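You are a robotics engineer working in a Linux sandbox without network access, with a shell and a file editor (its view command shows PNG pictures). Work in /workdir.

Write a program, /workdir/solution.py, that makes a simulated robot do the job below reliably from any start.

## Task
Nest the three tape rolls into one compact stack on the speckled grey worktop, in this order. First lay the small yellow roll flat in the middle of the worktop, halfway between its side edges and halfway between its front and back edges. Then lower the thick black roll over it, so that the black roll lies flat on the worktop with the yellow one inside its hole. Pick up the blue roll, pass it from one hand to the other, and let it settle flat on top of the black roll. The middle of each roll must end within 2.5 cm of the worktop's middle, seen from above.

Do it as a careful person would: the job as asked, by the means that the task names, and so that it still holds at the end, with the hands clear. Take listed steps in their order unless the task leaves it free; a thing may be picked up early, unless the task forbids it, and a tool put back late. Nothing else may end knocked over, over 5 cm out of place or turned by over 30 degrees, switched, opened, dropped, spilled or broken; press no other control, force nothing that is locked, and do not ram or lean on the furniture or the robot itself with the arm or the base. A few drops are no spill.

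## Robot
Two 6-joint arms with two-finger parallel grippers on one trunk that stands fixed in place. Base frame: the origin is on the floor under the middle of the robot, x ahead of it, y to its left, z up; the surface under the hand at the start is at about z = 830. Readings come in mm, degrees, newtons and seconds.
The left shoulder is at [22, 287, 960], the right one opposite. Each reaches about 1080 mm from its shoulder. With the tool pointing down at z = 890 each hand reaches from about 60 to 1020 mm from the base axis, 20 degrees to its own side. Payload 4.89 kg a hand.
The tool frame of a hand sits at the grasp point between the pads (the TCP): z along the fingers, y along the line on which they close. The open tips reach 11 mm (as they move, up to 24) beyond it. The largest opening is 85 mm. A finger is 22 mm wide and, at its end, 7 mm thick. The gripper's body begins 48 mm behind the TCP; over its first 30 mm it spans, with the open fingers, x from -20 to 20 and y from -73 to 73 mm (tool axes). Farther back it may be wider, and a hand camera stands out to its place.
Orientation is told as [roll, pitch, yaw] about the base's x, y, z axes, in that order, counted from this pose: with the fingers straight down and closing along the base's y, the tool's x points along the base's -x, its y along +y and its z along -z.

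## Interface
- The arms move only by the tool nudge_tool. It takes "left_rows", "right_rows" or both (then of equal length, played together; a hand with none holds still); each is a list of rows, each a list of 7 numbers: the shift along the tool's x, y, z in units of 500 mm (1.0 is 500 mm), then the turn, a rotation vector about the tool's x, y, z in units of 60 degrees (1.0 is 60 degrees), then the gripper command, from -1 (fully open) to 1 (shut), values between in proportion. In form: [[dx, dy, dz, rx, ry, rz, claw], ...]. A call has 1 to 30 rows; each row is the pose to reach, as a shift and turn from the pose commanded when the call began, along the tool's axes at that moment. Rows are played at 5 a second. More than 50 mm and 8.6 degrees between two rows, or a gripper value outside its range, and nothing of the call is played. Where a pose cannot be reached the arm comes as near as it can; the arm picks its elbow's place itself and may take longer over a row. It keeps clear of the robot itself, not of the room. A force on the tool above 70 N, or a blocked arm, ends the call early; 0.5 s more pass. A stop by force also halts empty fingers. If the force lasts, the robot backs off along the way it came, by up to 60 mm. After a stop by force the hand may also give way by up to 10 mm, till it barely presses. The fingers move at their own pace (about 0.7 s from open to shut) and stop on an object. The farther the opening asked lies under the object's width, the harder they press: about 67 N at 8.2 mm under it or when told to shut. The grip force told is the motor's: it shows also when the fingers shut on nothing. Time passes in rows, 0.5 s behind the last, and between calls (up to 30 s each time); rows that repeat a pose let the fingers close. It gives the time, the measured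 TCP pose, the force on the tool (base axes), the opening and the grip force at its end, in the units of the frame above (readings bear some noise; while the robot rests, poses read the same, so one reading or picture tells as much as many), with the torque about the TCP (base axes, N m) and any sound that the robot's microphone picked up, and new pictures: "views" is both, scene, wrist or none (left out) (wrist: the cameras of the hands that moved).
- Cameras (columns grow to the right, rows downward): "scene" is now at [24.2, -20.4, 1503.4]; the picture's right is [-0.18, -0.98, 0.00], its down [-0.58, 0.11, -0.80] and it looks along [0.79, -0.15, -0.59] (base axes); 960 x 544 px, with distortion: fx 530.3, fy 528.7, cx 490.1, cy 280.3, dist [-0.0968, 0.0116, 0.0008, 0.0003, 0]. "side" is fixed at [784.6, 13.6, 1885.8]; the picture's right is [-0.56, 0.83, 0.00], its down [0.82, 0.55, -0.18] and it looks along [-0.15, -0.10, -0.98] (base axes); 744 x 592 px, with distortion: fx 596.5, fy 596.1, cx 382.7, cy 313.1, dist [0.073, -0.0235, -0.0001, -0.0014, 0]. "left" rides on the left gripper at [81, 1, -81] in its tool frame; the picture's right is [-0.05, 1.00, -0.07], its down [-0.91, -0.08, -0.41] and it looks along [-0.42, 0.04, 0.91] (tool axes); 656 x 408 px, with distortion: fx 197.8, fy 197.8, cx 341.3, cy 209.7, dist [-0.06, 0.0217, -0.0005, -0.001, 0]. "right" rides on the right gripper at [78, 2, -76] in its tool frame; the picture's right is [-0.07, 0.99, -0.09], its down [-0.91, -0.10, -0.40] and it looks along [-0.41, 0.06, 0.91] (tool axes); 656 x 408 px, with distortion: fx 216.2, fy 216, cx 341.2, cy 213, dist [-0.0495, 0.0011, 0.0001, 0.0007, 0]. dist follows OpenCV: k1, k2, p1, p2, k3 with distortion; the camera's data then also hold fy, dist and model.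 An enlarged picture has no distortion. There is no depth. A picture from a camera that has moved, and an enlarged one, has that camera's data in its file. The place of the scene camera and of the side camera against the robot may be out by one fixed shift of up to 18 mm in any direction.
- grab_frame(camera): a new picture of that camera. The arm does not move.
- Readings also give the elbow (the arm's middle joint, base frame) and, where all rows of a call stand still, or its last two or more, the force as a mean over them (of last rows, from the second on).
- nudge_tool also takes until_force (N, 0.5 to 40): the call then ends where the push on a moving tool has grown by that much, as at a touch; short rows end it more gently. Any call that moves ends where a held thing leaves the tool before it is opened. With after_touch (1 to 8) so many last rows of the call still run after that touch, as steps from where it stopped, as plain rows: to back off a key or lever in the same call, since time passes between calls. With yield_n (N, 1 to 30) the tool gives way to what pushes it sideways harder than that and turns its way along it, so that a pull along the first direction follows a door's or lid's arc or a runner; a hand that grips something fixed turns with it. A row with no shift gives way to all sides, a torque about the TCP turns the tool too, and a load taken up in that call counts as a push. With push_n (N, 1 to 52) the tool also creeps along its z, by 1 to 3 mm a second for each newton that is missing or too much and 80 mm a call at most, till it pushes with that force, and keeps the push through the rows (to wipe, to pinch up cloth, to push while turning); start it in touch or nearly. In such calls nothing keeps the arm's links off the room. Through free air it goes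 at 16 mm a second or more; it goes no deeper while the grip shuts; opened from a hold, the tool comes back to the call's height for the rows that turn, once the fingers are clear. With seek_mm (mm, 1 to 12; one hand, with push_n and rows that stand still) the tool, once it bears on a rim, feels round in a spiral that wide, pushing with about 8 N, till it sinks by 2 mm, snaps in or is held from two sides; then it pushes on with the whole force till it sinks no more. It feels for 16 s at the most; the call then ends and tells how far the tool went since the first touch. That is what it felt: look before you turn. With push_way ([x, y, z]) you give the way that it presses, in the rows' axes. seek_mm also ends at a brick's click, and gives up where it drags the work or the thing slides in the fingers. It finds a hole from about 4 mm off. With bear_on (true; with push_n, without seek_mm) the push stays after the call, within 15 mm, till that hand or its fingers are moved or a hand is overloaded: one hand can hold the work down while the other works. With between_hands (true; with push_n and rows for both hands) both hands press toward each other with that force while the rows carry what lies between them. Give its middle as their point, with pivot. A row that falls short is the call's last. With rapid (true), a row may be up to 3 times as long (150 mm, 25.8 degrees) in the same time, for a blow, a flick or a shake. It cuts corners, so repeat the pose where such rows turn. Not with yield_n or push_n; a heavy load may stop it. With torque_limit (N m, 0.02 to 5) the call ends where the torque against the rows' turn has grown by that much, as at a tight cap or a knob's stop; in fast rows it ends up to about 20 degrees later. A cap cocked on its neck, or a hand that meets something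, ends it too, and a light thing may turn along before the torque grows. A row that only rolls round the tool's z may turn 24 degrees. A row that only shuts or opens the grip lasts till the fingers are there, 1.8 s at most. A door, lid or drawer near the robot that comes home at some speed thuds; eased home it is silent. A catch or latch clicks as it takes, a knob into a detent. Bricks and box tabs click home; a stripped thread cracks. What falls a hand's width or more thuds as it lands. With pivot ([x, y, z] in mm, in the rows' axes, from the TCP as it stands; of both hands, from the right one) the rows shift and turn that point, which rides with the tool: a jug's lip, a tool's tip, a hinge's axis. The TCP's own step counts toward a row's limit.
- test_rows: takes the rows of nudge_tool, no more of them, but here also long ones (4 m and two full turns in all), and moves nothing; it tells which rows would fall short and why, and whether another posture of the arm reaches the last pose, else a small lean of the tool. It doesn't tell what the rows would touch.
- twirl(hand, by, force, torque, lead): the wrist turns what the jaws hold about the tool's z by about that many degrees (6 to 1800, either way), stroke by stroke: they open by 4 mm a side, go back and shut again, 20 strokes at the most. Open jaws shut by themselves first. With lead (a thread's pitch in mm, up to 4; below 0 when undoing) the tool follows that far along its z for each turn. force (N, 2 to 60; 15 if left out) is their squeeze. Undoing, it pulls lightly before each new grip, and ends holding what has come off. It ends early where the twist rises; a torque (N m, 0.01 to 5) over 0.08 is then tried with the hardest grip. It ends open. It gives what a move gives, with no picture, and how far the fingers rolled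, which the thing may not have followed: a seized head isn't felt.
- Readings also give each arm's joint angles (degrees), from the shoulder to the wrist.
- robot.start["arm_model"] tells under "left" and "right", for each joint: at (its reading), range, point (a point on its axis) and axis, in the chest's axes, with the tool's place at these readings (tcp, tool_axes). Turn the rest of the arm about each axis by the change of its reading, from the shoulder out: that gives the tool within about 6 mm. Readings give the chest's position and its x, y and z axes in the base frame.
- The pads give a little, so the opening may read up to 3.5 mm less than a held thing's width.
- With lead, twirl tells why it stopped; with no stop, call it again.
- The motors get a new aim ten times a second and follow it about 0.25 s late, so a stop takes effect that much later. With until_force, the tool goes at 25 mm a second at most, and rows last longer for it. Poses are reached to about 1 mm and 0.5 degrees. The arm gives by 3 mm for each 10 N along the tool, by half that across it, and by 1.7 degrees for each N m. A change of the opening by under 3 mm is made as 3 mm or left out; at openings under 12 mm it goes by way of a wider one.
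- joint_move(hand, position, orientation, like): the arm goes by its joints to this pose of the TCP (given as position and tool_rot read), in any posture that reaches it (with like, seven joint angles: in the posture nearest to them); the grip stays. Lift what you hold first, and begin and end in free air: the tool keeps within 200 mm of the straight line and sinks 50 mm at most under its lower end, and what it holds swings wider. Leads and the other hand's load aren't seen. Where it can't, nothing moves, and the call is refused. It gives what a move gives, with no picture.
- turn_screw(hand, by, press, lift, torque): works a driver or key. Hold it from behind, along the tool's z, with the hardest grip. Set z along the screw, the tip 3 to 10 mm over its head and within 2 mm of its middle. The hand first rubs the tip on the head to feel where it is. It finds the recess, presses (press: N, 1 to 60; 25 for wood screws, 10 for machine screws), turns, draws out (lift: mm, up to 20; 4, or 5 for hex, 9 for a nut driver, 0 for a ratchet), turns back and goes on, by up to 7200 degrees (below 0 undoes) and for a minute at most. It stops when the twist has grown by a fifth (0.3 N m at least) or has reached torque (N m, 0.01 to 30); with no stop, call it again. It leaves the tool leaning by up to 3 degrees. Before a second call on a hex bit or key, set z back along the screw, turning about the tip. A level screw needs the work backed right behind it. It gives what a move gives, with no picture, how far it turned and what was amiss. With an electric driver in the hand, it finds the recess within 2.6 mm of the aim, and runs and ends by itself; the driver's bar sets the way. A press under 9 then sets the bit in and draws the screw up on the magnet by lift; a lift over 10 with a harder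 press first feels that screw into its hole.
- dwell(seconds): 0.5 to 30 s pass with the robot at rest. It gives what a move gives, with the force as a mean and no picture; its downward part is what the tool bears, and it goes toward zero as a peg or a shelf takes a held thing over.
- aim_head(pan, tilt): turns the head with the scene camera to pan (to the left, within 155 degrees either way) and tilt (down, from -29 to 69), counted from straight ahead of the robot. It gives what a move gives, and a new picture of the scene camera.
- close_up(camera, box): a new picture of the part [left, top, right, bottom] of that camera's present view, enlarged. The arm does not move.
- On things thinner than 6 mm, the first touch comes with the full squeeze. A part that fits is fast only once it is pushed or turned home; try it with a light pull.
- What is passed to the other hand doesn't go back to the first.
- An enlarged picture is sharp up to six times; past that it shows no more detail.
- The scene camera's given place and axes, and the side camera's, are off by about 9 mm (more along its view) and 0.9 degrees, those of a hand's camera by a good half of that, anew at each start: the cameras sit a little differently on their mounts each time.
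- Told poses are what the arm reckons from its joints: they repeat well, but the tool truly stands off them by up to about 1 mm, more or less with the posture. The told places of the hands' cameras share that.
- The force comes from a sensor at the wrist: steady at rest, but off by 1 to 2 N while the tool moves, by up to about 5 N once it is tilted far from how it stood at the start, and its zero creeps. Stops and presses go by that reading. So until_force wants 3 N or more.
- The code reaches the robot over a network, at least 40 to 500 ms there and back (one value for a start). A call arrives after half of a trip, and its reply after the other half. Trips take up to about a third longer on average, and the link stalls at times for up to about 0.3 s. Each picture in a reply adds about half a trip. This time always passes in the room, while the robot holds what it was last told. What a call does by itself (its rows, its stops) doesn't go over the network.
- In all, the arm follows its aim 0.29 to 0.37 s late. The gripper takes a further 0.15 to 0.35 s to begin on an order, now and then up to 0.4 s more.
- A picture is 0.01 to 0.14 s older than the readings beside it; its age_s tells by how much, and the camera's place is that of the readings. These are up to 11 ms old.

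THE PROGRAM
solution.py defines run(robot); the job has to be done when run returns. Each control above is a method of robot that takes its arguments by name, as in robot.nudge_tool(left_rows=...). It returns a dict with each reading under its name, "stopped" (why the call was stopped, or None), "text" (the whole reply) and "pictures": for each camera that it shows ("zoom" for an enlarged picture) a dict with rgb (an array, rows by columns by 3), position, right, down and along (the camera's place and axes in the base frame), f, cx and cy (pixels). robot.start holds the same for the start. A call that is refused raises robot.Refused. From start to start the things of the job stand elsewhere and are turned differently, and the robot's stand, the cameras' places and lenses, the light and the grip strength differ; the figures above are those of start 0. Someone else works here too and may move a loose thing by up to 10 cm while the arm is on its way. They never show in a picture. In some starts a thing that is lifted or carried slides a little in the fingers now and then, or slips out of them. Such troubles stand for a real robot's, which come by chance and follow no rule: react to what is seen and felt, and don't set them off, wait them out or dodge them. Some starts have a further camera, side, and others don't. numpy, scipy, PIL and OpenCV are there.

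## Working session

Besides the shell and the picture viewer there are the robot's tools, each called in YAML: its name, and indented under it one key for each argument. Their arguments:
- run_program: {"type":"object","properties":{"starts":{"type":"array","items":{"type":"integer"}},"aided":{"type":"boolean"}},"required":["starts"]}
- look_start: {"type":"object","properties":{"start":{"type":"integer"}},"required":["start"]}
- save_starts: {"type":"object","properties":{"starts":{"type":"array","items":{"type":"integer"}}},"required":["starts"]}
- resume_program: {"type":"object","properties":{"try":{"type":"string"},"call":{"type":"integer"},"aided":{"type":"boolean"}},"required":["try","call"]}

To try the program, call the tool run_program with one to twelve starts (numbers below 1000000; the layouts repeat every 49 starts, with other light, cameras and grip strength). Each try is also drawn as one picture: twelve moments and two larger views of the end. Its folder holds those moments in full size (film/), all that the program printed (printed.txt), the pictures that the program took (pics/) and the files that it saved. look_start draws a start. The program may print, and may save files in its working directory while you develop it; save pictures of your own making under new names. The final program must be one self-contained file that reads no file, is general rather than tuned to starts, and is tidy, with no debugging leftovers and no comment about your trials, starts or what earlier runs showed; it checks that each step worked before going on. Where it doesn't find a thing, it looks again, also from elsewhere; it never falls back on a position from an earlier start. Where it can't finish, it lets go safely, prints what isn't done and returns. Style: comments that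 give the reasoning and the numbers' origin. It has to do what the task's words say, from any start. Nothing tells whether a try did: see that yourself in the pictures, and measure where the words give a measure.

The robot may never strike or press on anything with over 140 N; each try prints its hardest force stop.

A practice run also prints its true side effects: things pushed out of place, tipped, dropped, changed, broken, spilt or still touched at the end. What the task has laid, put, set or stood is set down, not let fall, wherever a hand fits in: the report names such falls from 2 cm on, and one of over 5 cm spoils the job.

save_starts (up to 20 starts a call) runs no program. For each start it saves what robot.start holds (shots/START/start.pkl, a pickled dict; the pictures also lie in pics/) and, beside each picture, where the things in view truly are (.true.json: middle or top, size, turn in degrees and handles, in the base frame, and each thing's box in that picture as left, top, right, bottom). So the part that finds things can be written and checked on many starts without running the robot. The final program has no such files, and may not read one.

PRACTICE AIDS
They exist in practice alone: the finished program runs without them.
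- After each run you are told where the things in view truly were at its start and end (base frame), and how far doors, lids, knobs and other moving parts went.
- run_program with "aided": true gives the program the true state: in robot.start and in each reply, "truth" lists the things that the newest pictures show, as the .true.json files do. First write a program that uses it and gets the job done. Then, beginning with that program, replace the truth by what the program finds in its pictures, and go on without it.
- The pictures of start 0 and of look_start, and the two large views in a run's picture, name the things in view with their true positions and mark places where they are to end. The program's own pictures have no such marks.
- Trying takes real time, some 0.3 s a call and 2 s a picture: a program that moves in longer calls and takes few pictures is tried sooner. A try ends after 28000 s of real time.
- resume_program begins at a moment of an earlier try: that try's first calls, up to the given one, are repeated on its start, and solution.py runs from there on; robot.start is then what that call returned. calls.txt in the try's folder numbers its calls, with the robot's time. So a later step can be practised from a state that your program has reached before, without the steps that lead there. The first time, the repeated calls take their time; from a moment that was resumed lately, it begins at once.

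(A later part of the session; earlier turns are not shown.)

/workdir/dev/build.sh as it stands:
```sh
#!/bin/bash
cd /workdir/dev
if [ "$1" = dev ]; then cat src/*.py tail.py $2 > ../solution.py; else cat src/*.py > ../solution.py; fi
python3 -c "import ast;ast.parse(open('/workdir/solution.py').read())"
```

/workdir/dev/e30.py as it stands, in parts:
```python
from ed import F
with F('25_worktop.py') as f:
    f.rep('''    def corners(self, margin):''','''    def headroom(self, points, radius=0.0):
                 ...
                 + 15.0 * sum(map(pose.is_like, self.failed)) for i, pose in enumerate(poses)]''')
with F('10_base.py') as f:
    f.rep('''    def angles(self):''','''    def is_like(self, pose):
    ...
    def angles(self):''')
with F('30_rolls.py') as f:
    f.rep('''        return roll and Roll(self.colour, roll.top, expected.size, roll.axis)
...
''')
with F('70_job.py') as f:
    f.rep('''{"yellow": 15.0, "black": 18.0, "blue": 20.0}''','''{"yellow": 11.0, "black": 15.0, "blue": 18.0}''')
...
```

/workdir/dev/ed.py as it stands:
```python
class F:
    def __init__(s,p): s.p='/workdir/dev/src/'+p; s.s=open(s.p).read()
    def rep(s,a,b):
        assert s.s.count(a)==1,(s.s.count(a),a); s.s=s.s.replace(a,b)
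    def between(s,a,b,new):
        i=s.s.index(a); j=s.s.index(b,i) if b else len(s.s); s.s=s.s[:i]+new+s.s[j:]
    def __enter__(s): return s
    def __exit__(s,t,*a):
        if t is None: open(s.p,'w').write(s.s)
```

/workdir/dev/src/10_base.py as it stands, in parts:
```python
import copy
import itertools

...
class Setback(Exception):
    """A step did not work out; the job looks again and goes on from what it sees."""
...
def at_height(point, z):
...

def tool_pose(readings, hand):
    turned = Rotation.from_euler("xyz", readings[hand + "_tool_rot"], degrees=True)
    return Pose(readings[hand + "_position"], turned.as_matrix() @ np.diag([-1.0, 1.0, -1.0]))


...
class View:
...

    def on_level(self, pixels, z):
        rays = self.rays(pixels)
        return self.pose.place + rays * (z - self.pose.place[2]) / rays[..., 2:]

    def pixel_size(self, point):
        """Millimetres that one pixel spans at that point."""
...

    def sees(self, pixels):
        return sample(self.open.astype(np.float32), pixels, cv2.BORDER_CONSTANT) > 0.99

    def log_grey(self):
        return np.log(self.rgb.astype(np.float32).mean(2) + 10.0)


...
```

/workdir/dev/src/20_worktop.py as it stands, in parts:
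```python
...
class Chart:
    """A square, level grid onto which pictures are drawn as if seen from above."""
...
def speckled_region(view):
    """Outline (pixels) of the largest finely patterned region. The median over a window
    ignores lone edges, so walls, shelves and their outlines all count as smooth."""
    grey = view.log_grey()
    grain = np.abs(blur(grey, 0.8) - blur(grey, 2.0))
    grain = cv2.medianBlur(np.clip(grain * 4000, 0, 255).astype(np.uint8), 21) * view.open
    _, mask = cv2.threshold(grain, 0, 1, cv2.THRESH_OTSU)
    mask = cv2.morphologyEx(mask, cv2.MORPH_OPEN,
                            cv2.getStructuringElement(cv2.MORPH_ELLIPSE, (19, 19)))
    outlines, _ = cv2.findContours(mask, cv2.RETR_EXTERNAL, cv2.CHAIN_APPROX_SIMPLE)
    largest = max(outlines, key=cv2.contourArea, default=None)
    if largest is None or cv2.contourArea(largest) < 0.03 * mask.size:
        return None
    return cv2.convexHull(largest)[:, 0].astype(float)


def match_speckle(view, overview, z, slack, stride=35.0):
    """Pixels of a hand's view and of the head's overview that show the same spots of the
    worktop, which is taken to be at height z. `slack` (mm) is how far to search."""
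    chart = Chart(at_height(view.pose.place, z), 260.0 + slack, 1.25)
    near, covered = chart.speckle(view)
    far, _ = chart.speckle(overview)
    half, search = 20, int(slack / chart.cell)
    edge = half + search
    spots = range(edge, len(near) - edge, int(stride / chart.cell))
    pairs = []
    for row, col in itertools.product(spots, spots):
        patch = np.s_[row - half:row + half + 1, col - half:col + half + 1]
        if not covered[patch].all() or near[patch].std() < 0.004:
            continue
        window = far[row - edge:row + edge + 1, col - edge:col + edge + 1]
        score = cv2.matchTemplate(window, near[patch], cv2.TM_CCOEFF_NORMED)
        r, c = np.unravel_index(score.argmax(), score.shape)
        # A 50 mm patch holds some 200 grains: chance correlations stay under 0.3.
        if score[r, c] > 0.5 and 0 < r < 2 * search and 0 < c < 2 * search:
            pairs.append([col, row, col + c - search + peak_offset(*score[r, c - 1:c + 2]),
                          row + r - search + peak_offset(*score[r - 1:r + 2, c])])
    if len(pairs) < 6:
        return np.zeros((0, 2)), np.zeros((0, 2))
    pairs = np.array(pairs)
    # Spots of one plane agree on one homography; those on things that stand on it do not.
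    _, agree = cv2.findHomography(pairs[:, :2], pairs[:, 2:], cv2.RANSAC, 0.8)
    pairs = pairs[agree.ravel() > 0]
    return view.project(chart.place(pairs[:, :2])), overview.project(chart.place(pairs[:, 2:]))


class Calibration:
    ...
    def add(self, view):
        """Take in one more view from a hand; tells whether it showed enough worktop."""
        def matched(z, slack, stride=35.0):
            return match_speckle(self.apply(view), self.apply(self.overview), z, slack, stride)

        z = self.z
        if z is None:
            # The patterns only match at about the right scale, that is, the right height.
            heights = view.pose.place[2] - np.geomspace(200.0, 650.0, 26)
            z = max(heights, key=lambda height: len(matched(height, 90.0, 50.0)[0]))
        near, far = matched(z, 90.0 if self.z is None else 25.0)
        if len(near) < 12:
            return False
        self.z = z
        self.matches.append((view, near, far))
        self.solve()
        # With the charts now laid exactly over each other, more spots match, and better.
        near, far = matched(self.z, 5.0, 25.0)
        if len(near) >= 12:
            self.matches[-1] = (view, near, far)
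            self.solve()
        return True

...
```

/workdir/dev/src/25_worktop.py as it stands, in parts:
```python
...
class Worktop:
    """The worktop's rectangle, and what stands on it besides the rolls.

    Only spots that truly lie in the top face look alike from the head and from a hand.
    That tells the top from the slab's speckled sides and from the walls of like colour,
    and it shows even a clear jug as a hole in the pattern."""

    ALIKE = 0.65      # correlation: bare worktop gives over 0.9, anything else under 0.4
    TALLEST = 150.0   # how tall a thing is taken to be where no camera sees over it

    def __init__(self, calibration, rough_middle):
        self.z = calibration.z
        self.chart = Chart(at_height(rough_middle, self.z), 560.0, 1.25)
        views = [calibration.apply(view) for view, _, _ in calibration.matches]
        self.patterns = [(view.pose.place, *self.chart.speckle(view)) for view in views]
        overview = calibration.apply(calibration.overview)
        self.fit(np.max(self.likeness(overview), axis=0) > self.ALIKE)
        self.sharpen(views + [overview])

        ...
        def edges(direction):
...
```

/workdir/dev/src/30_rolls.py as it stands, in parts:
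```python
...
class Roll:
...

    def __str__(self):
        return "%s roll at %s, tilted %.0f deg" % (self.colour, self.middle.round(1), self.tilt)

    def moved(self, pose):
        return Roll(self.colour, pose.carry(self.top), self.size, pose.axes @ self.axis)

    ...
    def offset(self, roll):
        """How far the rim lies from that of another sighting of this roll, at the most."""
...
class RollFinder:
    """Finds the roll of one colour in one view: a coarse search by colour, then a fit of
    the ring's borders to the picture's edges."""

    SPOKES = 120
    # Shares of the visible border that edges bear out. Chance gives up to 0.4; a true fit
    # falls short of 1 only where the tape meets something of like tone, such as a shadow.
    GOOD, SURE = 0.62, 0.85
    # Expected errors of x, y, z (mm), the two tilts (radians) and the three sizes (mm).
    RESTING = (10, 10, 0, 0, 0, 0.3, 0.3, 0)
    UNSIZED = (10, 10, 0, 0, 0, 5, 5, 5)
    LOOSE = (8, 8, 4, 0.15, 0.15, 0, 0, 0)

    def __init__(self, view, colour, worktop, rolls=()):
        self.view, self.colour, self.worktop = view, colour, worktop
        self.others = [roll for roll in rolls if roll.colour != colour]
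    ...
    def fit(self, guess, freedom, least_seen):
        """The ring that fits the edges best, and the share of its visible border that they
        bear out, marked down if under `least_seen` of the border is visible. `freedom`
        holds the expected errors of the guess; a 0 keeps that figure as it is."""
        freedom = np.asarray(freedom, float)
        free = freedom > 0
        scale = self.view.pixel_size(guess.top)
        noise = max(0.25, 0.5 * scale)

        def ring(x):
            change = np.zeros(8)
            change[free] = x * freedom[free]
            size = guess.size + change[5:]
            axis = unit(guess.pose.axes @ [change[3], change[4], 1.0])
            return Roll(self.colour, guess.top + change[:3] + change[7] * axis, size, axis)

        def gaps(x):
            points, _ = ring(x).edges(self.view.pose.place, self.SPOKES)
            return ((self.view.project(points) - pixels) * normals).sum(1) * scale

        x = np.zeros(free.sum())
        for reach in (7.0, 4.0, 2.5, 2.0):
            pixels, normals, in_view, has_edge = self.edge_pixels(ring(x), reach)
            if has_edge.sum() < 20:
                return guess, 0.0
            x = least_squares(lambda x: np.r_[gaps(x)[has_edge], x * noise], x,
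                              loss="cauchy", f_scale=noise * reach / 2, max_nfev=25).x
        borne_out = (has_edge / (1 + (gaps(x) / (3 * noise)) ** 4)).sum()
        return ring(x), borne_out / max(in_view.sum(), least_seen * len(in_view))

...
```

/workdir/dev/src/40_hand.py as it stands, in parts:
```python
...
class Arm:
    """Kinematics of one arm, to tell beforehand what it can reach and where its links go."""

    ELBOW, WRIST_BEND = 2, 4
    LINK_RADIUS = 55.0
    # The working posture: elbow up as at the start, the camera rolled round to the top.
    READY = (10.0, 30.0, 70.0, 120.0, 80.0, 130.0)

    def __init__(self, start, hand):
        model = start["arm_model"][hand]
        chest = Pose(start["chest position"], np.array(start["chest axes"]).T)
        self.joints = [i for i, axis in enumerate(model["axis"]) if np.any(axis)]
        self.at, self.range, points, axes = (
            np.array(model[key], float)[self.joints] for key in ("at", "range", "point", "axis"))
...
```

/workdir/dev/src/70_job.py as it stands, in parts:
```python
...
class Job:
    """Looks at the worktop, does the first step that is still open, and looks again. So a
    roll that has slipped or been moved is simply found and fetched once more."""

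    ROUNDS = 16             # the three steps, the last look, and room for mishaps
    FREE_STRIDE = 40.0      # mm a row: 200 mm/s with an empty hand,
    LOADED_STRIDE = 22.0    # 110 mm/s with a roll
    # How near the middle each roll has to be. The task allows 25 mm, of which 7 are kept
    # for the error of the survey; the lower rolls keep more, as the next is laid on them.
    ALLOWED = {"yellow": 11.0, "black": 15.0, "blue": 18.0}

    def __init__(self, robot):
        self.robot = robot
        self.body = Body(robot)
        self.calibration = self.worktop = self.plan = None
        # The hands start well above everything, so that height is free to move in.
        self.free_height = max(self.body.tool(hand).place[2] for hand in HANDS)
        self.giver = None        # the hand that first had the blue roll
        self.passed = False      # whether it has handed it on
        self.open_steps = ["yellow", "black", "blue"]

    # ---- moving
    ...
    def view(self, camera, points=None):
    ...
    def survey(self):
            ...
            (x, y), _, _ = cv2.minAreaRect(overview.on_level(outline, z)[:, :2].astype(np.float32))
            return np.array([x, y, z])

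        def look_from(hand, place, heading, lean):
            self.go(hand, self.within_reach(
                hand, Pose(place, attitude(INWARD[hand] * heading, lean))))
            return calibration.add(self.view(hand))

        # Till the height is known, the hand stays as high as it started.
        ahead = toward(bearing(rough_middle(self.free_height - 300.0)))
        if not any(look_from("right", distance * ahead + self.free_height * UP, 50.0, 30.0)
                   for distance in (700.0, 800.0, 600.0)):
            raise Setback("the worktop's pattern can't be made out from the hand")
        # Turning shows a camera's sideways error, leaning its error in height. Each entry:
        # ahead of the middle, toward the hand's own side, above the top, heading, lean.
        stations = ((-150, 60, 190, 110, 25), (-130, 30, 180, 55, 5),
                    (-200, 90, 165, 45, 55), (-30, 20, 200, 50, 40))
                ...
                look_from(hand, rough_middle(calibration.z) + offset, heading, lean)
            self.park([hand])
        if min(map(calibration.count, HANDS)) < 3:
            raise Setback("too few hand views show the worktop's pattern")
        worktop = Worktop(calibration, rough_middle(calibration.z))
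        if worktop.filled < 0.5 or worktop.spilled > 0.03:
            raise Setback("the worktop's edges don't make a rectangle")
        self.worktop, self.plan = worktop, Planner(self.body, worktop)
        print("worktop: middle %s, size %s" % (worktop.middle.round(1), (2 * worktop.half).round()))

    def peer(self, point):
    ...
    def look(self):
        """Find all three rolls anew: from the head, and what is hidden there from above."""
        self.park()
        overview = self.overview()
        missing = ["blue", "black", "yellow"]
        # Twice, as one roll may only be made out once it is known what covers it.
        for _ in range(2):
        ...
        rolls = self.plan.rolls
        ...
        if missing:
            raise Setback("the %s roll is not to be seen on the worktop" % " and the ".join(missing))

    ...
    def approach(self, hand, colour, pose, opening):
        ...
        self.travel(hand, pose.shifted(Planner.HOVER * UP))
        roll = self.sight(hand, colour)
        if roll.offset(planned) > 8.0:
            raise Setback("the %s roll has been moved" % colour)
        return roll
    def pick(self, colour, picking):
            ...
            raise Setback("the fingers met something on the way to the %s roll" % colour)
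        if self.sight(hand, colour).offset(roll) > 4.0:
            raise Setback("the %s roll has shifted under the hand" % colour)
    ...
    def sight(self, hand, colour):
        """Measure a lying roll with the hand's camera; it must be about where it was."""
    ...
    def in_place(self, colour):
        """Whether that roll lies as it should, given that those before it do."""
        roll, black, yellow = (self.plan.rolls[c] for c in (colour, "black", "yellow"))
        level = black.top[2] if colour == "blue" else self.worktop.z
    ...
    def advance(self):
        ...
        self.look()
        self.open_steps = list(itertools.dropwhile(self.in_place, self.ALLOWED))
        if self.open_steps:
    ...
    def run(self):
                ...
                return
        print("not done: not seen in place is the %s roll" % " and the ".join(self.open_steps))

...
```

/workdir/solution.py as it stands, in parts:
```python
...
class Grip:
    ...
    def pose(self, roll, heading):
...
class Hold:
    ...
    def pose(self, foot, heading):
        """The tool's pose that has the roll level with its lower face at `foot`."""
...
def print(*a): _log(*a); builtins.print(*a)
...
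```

run_program:
  starts: [20,21,33,34,36,6]
  aided: true

```text
start 20: the program ran to its end; ended at 353 s after 218 calls; force stops 0; side effects: none; picture: runs/015_start20/film.png
truly, at the start (base frame, mm): insulating tape middle [703.0, -22.0, 898.0], turned -109.0 degrees; hobby chest worktop top [850.0, -209.0, 888.0], turned -142.0 degrees; duct tape middle [847.0, 14.0, 913.0], turned -146.0 degrees; masking tape middle [568.0, -136.0, 901.0], turned 126.0 degrees; purple filament spool middle [551.0, -592.0, 942.0], turned -46.0 degrees; paint brush middle [762.0, -408.0, 898.0], turned -112.0 degrees; mug middle [911.0, -367.0, 940.0], turned 0.0 degrees
truly, at the end (base frame, mm): insulating tape middle [848.0, -214.0, 898.0], turned -131.0 degrees; hobby chest worktop top [850.0, -209.0, 888.0], turned -142.0 degrees; duct tape middle [847.0, -216.0, 913.0], turned -156.0 degrees; masking tape middle [847.0, -216.0, 951.0], turned 112.0 degrees; purple filament spool middle [551.0, -592.0, 942.0], turned -46.0 degrees; green filament spool middle [323.0, -740.0, 942.0], turned -167.0 degrees; lid middle [211.0, -808.0, 1016.0], turned -142.0 degrees; paint brush middle [762.0, -408.0, 898.0], turned -112.0 degrees; silica bead jar middle [211.0, -808.0, 970.0], turned -142.0 degrees
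truly, parts that move: top hobby chest drawer slides from 0 (shut) to 457 (open) mm: 0 at the start, 0 to 0 on the way, 0 at the end; second hobby chest drawer slides from 0 (shut) to 457 (open) mm: 0 at the start, 0 to 0 on the way, 0 at the end; third hobby chest drawer slides from 0 (shut) to 457 (open) mm: 0 at the start, 0 to 0 on the way, 0 at the end
worktop: middle [ 848.5 -209.4  888.5], size [612. 592.]
DROP black 20 #82
setback: the black roll has slipped from the fingers
DROP blue 104 #132
setback: the blue roll has slipped from the fingers
DROP blue 76 #160
setback: the blue roll has slipped from the fingers
DROP blue 29 #194
done; off the middle by 7 mm (blue), 7 mm (black), 5 mm (yellow)

start 21: the program ran to its end; ended at 376 s after 227 calls; force stops 0; side effects: none; picture: runs/015_start21/film.png
truly, at the start (base frame, mm): insulating tape middle [808.0, -70.0, 938.0], turned 114.0 degrees; hobby chest worktop top [861.0, -194.0, 928.0], turned -142.0 degrees; duct tape middle [943.0, 77.0, 954.0], turned -40.0 degrees; masking tape middle [603.0, -261.0, 942.0], turned 86.0 degrees; paint brush middle [807.0, -468.0, 938.0], turned -92.0 degrees; purple filament spool middle [544.0, -645.0, 984.0], turned -133.0 degrees
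truly, at the end (base frame, mm): insulating tape middle [858.0, -195.0, 938.0], turned 118.0 degrees; hobby chest worktop top [861.0, -194.0, 928.0], turned -142.0 degrees; duct tape middle [859.0, -198.0, 954.0], turned -81.0 degrees; masking tape middle [859.0, -197.0, 993.0], turned -149.0 degrees; purple filament spool middle [544.0, -645.0, 984.0], turned -133.0 degrees; green filament spool middle [359.0, -732.0, 984.0], turned -152.0 degrees; lid middle [196.0, -820.0, 1061.0], turned -142.0 degrees
truly, parts that move: top hobby chest drawer slides from 0 (shut) to 476 (open) mm: 0 at the start, 0 to 0 on the way, 0 at the end; second hobby chest drawer slides from 0 (shut) to 476 (open) mm: 0 at the start, 0 to 0 on the way, 0 at the end
worktop: middle [ 860.1 -193.   928.1], size [638. 617.]
DROP black 29 #84
setback: the black roll has slipped from the fingers
setback: the blue roll is no longer where it was
DROP blue 80 #137
setback: the blue roll has slipped from the fingers
DROP blue 75 #169
setback: the blue roll has slipped from the fingers
DROP blue 55 #201
done; off the middle by 4 mm (blue), 4 mm (black), 2 mm (yellow)

start 33: the program ran to its end; ended at 689 s after 444 calls; force stops 0; side effects: none; picture: runs/015_start33/film.png
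truly, at the start (base frame, mm): insulating tape middle [917.0, -179.0, 857.0], turned 118.0 degrees; hobby chest worktop top [910.0, -87.0, 847.0], turned -133.0 degrees; duct tape middle [853.0, 112.0, 871.0], turned -130.0 degrees; masking tape middle [656.0, -46.0, 859.0], turned 77.0 degrees; purple filament spool middle [617.0, -473.0, 898.0], turned -63.0 degrees
truly, at the end (base frame, mm): insulating tape middle [907.0, -86.0, 857.0], turned 126.0 degrees; hobby chest worktop top [910.0, -87.0, 847.0], turned -133.0 degrees; duct tape middle [909.0, -85.0, 871.0], turned 177.0 degrees; masking tape middle [908.0, -85.0, 906.0], turned 40.0 degrees; lid middle [395.0, -735.0, 968.0], turned -133.0 degrees; purple filament spool middle [617.0, -473.0, 898.0], turned -63.0 degrees; green filament spool middle [507.0, -654.0, 898.0], turned 157.0 degrees; silica bead jar middle [395.0, -735.0, 924.0], turned -133.0 degrees
truly, parts that move: top hobby chest drawer slides from 0 (shut) to 432 (open) mm: 0 at the start, 0 to 0 on the way, 0 at the end; second hobby chest drawer slides from 0 (shut) to 432 (open) mm: 0 at the start, 0 to 0 on the way, 0 at the end; third hobby chest drawer slides from 0 (shut) to 432 (open) mm: 0 at the start, 0 to 0 on the way, 0 at the end
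worktop: middle [907.6 -86.1 847.2], size [578. 560.]
DROP black 33 #90
setback: the black roll has slipped from the fingers
DROP black 35 #117
setback: the black roll has slipped from the fingers
DROP black 89 #148
setback: the black roll has slipped from the fingers
setback: the black roll has slipped from the fingers
DROP blue 83 #255
setback: the blue roll has slipped from the fingers
setback: the black roll is no longer in the middle
DROP blue 54 #401
setback: the blue roll has slipped from the fingers
done; off the middle by 1 mm (blue), 1 mm (black), 1 mm (yellow)

start 34: the program ran to its end; ended at 430 s after 241 calls; force stops 0; side effects: none; picture: runs/015_start34/film.png
truly, at the start (base frame, mm): insulating tape middle [691.0, 2.0, 943.0], turned 37.0 degrees; hobby chest worktop top [883.0, -125.0, 934.0], turned -137.0 degrees; duct tape middle [877.0, 70.0, 960.0], turned -144.0 degrees; masking tape middle [603.0, -132.0, 947.0], turned -38.0 degrees; purple filament spool middle [584.0, -517.0, 990.0], turned -71.0 degrees
truly, at the end (base frame, mm): insulating tape middle [875.0, -132.0, 943.0], turned 18.0 degrees; hobby chest worktop top [883.0, -125.0, 934.0], turned -137.0 degrees; duct tape middle [869.0, -131.0, 960.0], turned -172.0 degrees; masking tape middle [869.0, -131.0, 999.0], turned -10.0 degrees; purple filament spool middle [584.0, -517.0, 990.0], turned -71.0 degrees; green filament spool middle [409.0, -771.0, 990.0], turned -125.0 degrees; lid middle [263.0, -806.0, 1068.0], turned -137.0 degrees; silica bead jar middle [263.0, -806.0, 1019.0], turned -137.0 degrees
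truly, parts that move: top hobby chest drawer slides from 0 (shut) to 480 (open) mm: 0 at the start, 0 to 0 on the way, 0 at the end; second hobby chest drawer slides from 0 (shut) to 480 (open) mm: 0 at the start, 0 to 0 on the way, 0 at the end
worktop: middle [ 880.4 -126.3  933.5], size [640. 623.]
DROP black 20 #88
setback: the black roll has slipped from the fingers
DROP blue 89 #137
setback: the blue roll has slipped from the fingers
DROP blue 75 #172
setback: the blue roll has slipped from the fingers
setback: the left hand has no free way to [ 814.  -28. 1030.]
done; off the middle by 13 mm (blue), 13 mm (black), 8 mm (yellow)

start 36: the program ran to its end; ended at 821 s after 484 calls; force stops 0; side effects: none; picture: runs/015_start36/film.png
truly, at the start (base frame, mm): insulating tape middle [666.0, -19.0, 921.0], turned -56.0 degrees; hobby chest worktop top [879.0, -115.0, 910.0], turned -135.0 degrees; duct tape middle [807.0, 137.0, 936.0], turned 156.0 degrees; masking tape middle [546.0, -142.0, 923.0], turned -109.0 degrees; purple filament spool middle [563.0, -567.0, 965.0], turned -64.0 degrees
truly, at the end (base frame, mm): insulating tape middle [878.0, -115.0, 921.0], turned -66.0 degrees; hobby chest worktop top [879.0, -115.0, 910.0], turned -135.0 degrees; duct tape middle [877.0, -115.0, 936.0], turned 148.0 degrees; masking tape middle [877.0, -115.0, 974.0], turned -165.0 degrees; purple filament spool middle [563.0, -567.0, 965.0], turned -64.0 degrees; green filament spool middle [411.0, -730.0, 965.0], turned 160.0 degrees; lid middle [305.0, -804.0, 1041.0], turned -135.0 degrees; silica bead jar middle [305.0, -804.0, 993.0], turned -135.0 degrees
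truly, parts that move: top hobby chest drawer slides from 0 (shut) to 468 (open) mm: 0 at the start, 0 to 0 on the way, 0 at the end; second hobby chest drawer slides from 0 (shut) to 468 (open) mm: 0 at the start, 0 to 0 on the way, 0 at the end; third hobby chest drawer slides from 0 (shut) to 468 (open) mm: 0 at the start, 0 to 0 on the way, 0 at the end
worktop: middle [ 879.2 -114.7  909.6], size [628. 607.]
setback: the yellow roll is no longer where it was
DROP black 32 #94
setback: the black roll has slipped from the fingers
DROP black 55 #121
setback: the black roll has slipped from the fingers
DROP black 66 #155
setback: the black roll has slipped from the fingers
DROP blue 83 #247
setback: the blue roll has slipped from the fingers
DROP blue 60 #279
setback: the blue roll has slipped from the fingers
DROP blue 27 #311
setback: the blue roll has slipped from the fingers
done; off the middle by 1 mm (blue), 0 mm (black), 0 mm (yellow)

start 6: the program ran to its end; ended at 858 s after 421 calls; force stops 0; side effects: none; picture: runs/015_start6/film.png
truly, at the start (base frame, mm): insulating tape middle [841.0, -125.0, 865.0], turned 152.0 degrees; hobby chest worktop top [903.0, -201.0, 856.0], turned -139.0 degrees; duct tape middle [910.0, 55.0, 880.0], turned 78.0 degrees; masking tape middle [702.0, -223.0, 868.0], turned 145.0 degrees; purple filament spool middle [644.0, -613.0, 907.0], turned -51.0 degrees; paint brush middle [861.0, -463.0, 864.0], turned -91.0 degrees
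truly, at the end (base frame, mm): insulating tape middle [900.0, -202.0, 865.0], turned 130.0 degrees; hobby chest worktop top [903.0, -201.0, 856.0], turned -139.0 degrees; duct tape middle [902.0, -202.0, 880.0], turned 118.0 degrees; masking tape middle [901.0, -202.0, 915.0], turned 152.0 degrees; purple filament spool middle [644.0, -613.0, 907.0], turned -51.0 degrees; lid middle [324.0, -798.0, 977.0], turned -139.0 degrees; green filament spool middle [480.0, -746.0, 907.0], turned -140.0 degrees; silica bead jar middle [324.0, -798.0, 933.0], turned -139.0 degrees
truly, parts that move: top hobby chest drawer slides from 0 (shut) to 434 (open) mm: 0 at the start, 0 to 0 on the way, 0 at the end; second hobby chest drawer slides from 0 (shut) to 434 (open) mm: 0 at the start, 0 to 0 on the way, 0 at the end; third hobby chest drawer slides from 0 (shut) to 434 (open) mm: 0 at the start, 0 to 0 on the way, 0 at the end
worktop: middle [ 900.3 -201.7  855.9], size [581. 562.]
setback: the black roll is no longer where it was
DROP black 28 #92
setback: the black roll has slipped from the fingers
DROP black 56 #171
setback: the black roll has slipped from the fingers
DROP black 65 #198
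setback: the black roll has slipped from the fingers
DROP blue 88 #334
setback: the blue roll has slipped from the fingers
DROP blue 78 #362
setback: the blue roll has slipped from the fingers
DROP blue 32 #394
done; off the middle by 1 mm (blue), 1 mm (black), 0 mm (yellow)
```

```bash
cd /workdir/dev && grep -n -B14 -A22 "no free way" ../runs/015_start34/log.txt | sed -E 's/ \[[0-9. ]+\] true/ true/' | cut -c1-170
```

```text
69-   laying left [ 822.5 -150.3 1015.5] [-59.3  29.8  -0.5] 0.0s
70-DROP blue 75 #172
71-setback: the blue roll has slipped from the fingers
72-   #179 confirm scene blue q0.34 None true [817.0, -49.0, 977.0] t32 0.1s
73-   #179 flat scene blue q0.34 None true [817.0, -49.0, 977.0] t32 0.3s
74-   #179 askew scene blue q0.97 [813.6 -48.8 978.3] t31.9 true [817.0, -49.0, 977.0] t32 ERR [-3.4  0.2  1.3] -0.1 1.1s
75-   #179 confirm scene black q1.00 [ 867.9 -130.6  959.4] t0.0 true [869.0, -131.0, 960.0] t0 ERR [-1.1  0.4 -0.6] 0.0 0.0s
76-   #179 confirm scene yellow q0.99 [ 875.2 -131.8  943.2] t0.0 true [875.0, -132.0, 943.0] t0 ERR [0.2 0.2 0.2] 0.0 0.0s
77-   picking left blue 11.0 side -1 lean 30 depth 23 head 120 0.5s
78-   #183 confirm left blue q0.99 [816.5 -48.4 976.7] t31.5 true [817.0, -49.0, 977.0] t32 ERR [-0.5  0.6 -0.3] -0.5 0.0s
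79-   #188 confirm left blue q0.99 [816.7 -48.2 976.4] t31.7 true [817.0, -49.0, 977.0] t32 ERR [-0.3  0.8 -0.6] -0.3 0.0s
80-   #189 shut left blue gap 21.2 exp 22.1 [0.1, 0.3, 0.4] [-0.05, 0.06, 0.02]
81-   #193 gripped left blue q0.99 [ 817.5  -49.1 1019.3] t32.0 true [818.0, -50.0, 1020.0] t32 ERR [-0.5  0.9 -0.7] -0.0 0.0s
82-   laying left [ 893.7  -88.4 1015.6] [-37.3  30.2   1.2] 0.0s
83:setback: the left hand has no free way to [ 814.  -28. 1030.]
84-   laying left [823.9 119.5 963.9] [-27.9  30.2   1.2] 0.0s
85-   #199 gripped left blue q0.99 [805.3  74.  981.5] t0.3 true [805.0, 74.0, 982.0] t0 ERR [ 0.3 -0.  -0.5] 0.3 0.0s
86-   #202 STOP stopped in row 9 (left hand): the force on the tool changed by as much as was asked; the commanded pose now li [0.2, -1.0, 1.3] [-0.4, -0.5, -0.5]
87-   #207 confirm scene blue q1.00 [804.5  73.1 946.9] t0.0 true [805.0, 73.0, 947.0] t0 ERR [-0.5  0.1 -0.1] 0.0 0.0s
88-   #207 confirm scene black q1.00 [ 868.  -130.8  959.4] t0.0 true [869.0, -131.0, 960.0] t0 ERR [-1.   0.2 -0.6] 0.0 0.0s
89-   #207 confirm scene yellow q1.00 [ 875.2 -131.6  943.2] t0.0 true [875.0, -132.0, 943.0] t0 ERR [0.2 0.4 0.2] 0.0 0.0s
90-   picking left blue 6.6 side 1 lean 35 depth 23 head -28 1.1s
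91-   #210 confirm left blue q0.99 [804.9  73.2 946.9] t0.0 true [805.0, 73.0, 947.0] t0 ERR [-0.1  0.2 -0.1] 0.0 0.0s
92-   #215 confirm left blue q0.99 [804.9  73.  946.9] t0.0 true [805.0, 73.0, 947.0] t0 ERR [-0.1  0.  -0.1] 0.0 0.0s
93-   #216 shut left blue gap 21.5 exp 22.5 [-0.1, -1.4, 0.2] [0.12, 0.01, 0.13]
94-   #220 gripped left blue q0.99 [805.6  73.1 988.2] t0.4 true [806.0, 73.0, 989.0] t0 ERR [-0.4  0.1 -0.8] 0.4 0.0s
95-   laying left [ 827.7 -159.9 1015. ] [-46.3  35.3  -0. ] 0.0s
96-   #224 gripped left blue q0.98 [ 798.8  -59.3 1012.7] t0.3 true [799.0, -59.0, 1013.0] t0 ERR [-0.2 -0.3 -0.3] 0.3 0.0s
97-   #226 confirm left black q1.00 [ 868.3 -130.9  959.4] t0.0 true [869.0, -131.0, 960.0] t0 ERR [-0.7  0.1 -0.6] 0.0 0.0s
98-   laying left [ 827.9 -159.8 1014.7] [-46.3  35.3   0. ] 0.0s
99-   #230 gripped left blue q0.99 [ 868.4 -130.7 1013.3] t0.4 true [868.0, -131.0, 1013.0] t1 ERR [0.4 0.3 0.3] -0.6 0.0s
100-   #233 STOP stopped in row 9 (left hand): the force on the tool changed by as much as was asked; the commanded pose now li [0.1, -1.6, 1.2] [0.0, -0.6, -0.4]
101-   #237 confirm scene blue q1.00 [ 867.8 -130.9  998.7] t0.0 true [869.0, -131.0, 999.0] t0 ERR [-1.2  0.1 -0.3] 0.0 0.0s
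102-   #237 confirm scene black q0.97 [ 868.4 -130.7  959.4] t0.0 true [869.0, -131.0, 960.0] t0 ERR [-0.6  0.3 -0.6] 0.0 0.0s
103-   #237 confirm scene yellow q0.00 None true [875.0, -132.0, 943.0] t0 0.0s
104-   #237 flat scene yellow q0.00 None true [875.0, -132.0, 943.0] t0 0.2s
105-   #237 askew scene yellow q0.00 None true [875.0, -132.0, 943.0] t0 1.1s
```

```bash
cd /workdir/dev && cat > e31.py <<'EOF'
from ed import F
with F('10_base.py') as f:
    f.rep('import copy\n','''"""Nest the yellow, black and blue tape rolls in the middle of the speckled worktop.

The cameras give no depth and sit up to 18 mm off their told places, while the yellow roll
has only 9 mm of play in the black one. So the program first calibrates the cameras on the
worktop's own pattern, which also gives the top's height and edges. Then it works in rounds:
find the rolls, do the first step that is still open, look again. Each grip is aimed with
the hand's camera and checked by the fingers' opening, and each roll is lowered till it is
felt to bear.

Lengths are in mm and, unless noted, angles in degrees and places in the base frame.
"""

import copy
''')
    f.rep('''def tool_pose(readings, hand):
''','''def tool_pose(readings, hand):
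    """The told angles count from the pose with the tool's x and z against the base's."""
''')
    f.rep('''    def sees(self, pixels):
''','''    def sees(self, pixels):
        """Which of the pixels lie in the picture and show the room."""
''')
    f.rep('''    def log_grey(self):
''','''    def log_grey(self):
        """Contrasts in this don't depend on the light; the 10 damps noise in dark parts."""
''')
    f.rep('''    def on_level(self, pixels, z):
''','''    def on_level(self, pixels, z):
        """Where the pixels' lines of sight meet the height z."""
''')
with F('20_worktop.py') as f:
    f.rep('''    grey = view.log_grey()
    grain =''','''    grey = view.log_grey()
    # From the head a grain spans 1 to 2 pixels; the window takes in some ten each way.
    grain =''')
    f.rep('''    chart = Chart(at_height(view.pose.place, z), 260.0 + slack, 1.25)
''','''    # Cells of half a grain, out to where the view gets too slanted to resolve the grains.
    chart = Chart(at_height(view.pose.place, z), 260.0 + slack, 1.25)
''')
    f.rep('''            # The patterns only match at about the right scale, that is, the right height.
''','''            # The patterns only match at about the right scale, that is, the right height,
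            # so heights are tried in steps of 5 percent.
''')
    f.rep('''        near, far = matched(z, 90.0 if self.z is None else 25.0)
        if len(near) < 12:''','''        near, far = matched(z, 90.0 if self.z is None else 25.0)
        # Any 4 spots agree on a homography; three times as many don't by chance.
        if len(near) < 12:''')
with F('25_worktop.py') as f:
    f.rep('''    ALIKE = 0.65      # correlation: bare worktop gives over 0.9, anything else under 0.4
''','''    ALIKE = 0.65      # the same grains correlate by nearly 1; others scatter by 0.2 round 0
''')
    f.rep('''        self.chart = Chart(at_height(rough_middle, self.z), 560.0, 1.25)
''','''        # Wide enough for a top 750 mm square, however it is turned.
        self.chart = Chart(at_height(rough_middle, self.z), 560.0, 1.25)
''')
with F('30_rolls.py') as f:
    f.between('''    def __str__(self):''','''    def moved(self, pose):''','')
    f.rep('''    # Shares of the visible border that edges bear out. Chance gives up to 0.4; a true fit
    # falls short of 1 only where the tape meets something of like tone, such as a shadow.
''','''    # Shares of the visible border that edges bear out. An edge counts within 0.75 of the
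    # 2 mm searched, so chance gives 0.4; a true fit falls short of 1 only where the tape
    # meets something of like tone, such as a shadow.
''')
    f.rep('''        scale = self.view.pixel_size(guess.top)
        noise =''','''        scale = self.view.pixel_size(guess.top)
        # An edge is good to half a pixel, and a rim is round to a quarter of a millimetre.
        noise =''')
with F('40_hand.py') as f:
    f.rep('''elbow up as at the start, the camera''','''elbow up, the camera''')
    f.rep('''    LINK_RADIUS = 55.0
''','''    LINK_RADIUS = 55.0   # half the width of the wrist's housings, with their corners
''')
with F('70_job.py') as f:
    f.rep('''    ALLOWED = {"yellow": 11.0, "black": 15.0, "blue": 18.0}
''','''    ALLOWED = {"yellow": 11.0, "black": 15.0, "blue": 18.0}
    STEPS = {"yellow": "lay the yellow roll in the middle",
             "black": "lower the black roll over the yellow one",
             "blue": "pass the blue roll from hand to hand and lay it on the black one"}
''')
    f.rep('''# The hands start well above everything''','''# The hands begin well above everything''')
    f.rep('''self.open_steps = ["yellow", "black", "blue"]''','''self.open_steps = list(self.STEPS)''')
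    f.rep('''itertools.dropwhile(self.in_place, self.ALLOWED)''','''itertools.dropwhile(self.in_place, self.STEPS)''')
    f.rep('''the hand stays as high as it started.''','''the hand stays up where it is sure to be free.''')
    f.rep('''        print("not done: not seen in place is the %s roll" % " and the ".join(self.open_steps))''','''        print("not done:", "; ".join(self.STEPS[colour] for colour in self.open_steps))''')
    f.rep('''        print("worktop: middle %s, size %s" % (worktop.middle.round(1), (2 * worktop.half).round()))
''','')
    f.rep('''            raise Setback("the %s roll is not to be seen on the worktop" % " and the ".join(missing))''','''            raise Setback("the %s roll is nowhere to be seen" % " and the ".join(missing))''')
    f.rep('''        roll = self.sight(hand, colour)
        if roll.offset(planned) > 8.0:''','''        roll = self.sight(hand, colour)
        # Up to half of the 15 mm of room that was planned for, the plan still holds.
        if roll.offset(planned) > 8.0:''')
    f.rep('''        if self.sight(hand, colour).offset(roll) > 4.0:''','''        # The fingers have 11 mm of play a side; a third of that is let pass.
        if self.sight(hand, colour).offset(roll) > 4.0:''')
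    f.rep('''        """Whether that roll lies as it should, given that those before it do."""
''','''        """Whether that roll lies as it should, given that those before it do. A roll that
        rests on a wrong thing is out by a roll's height or leans by 10 degrees and more; the
        blue one sits safely while it is off by less than the black one's wall is wide."""
''')
EOF
python3 e31.py && tail -c 100 src/70_job.py | od -c | tail -3; ./build.sh && cd .. && awk 'length>100{print FILENAME": "FNR": "length}' solution.py; python3 -m pyflakes solution.py; python3 -m pycodestyle --max-line-length=100 solution.py | head; python3 - <<'EOF'
import ast,re
s=open('/workdir/solution.py').read(); t=ast.parse(s)
names=set()
for n in ast.walk(t):
    if isinstance(n,(ast.FunctionDef,ast.ClassDef)): names.add(n.name)
    if isinstance(n,ast.Name) and isinstance(n.ctx,ast.Store): names.add(n.id)
    if isinstance(n,ast.Attribute) and isinstance(n.ctx,ast.Store): names.add(n.attr)
used=set()
for n in ast.walk(t):
    if isinstance(n,ast.Name) and isinstance(n.ctx,ast.Load): used.add(n.id)
    if isinstance(n,ast.Attribute) and isinstance(n.ctx,ast.Load): used.add(n.attr)
print(sorted(names-used))
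for n in ast.walk(t):
    if isinstance(n,ast.FunctionDef):
        st={m.id for m in ast.walk(n) if isinstance(m,ast.Name) and isinstance(m.ctx,ast.Store)}|{a.arg for a in n.args.args}
        ld={m.id for m in ast.walk(n) if isinstance(m,ast.Name) and isinstance(m.ctx,ast.Load)}
        if st-ld-{'_'}: print(n.name,st-ld)
print(len(s.splitlines()))
print([ (i+1) for i,l in enumerate(s.split('\n')) if l.rstrip()!=l], len(re.findall(r'\n\n\n\n',s)))
EOF
grep -n -i -E "start|trial|tri(ed|es)|run[s ]|earlier|truth|debug" solution.py
```

```text
0000120               J   o   b   (   r   o   b   o   t   )   .   r   u
0000140   n   (   )  \n
0000144
['_', '__init__', '__matmul__']
1822
[] 0
317:            # so heights are tried in steps of 5 percent.
827:    def __init__(self, start, hand):
828:        model = start["arm_model"][hand]
829:        chest = Pose(start["chest position"], np.array(start["chest axes"]).T)
872:        runs in the elbow's plane, and the wrist's housings stand out 20 mm past it."""
904:        self.readings = robot.start
905:        self.arms = {hand: Arm(robot.start, hand) for hand in HANDS}
907:        self.plain = {camera: View(camera, robot.start["pictures"][camera])
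1255:        start, points, loaded = self.body.tool(hand), self.outline(hand), hand in self.holds
1256:        level = max(start.place[2], goal.place[2])
1257:        straight = poses_along(hand, [start, goal], 5.0)
1259:        sideways = unit(np.cross(UP, goal.place - start.place))
1260:        ways = [(0.0, [start, goal])]
1263:                        for pose in (start, halfway.shifted(swerve * sideways), goal)]
1266:                ways.append((effort, [start, *stations, goal]))
1268:        ends = max(self.crowding(pose.carry(points)) for pose in (start, goal))
1479:            if missing and all(apart(point, earlier) > 40.0 for earlier in points[:i]):
python3.13: No module named pyflakes
python3.13: No module named pycodestyle
```

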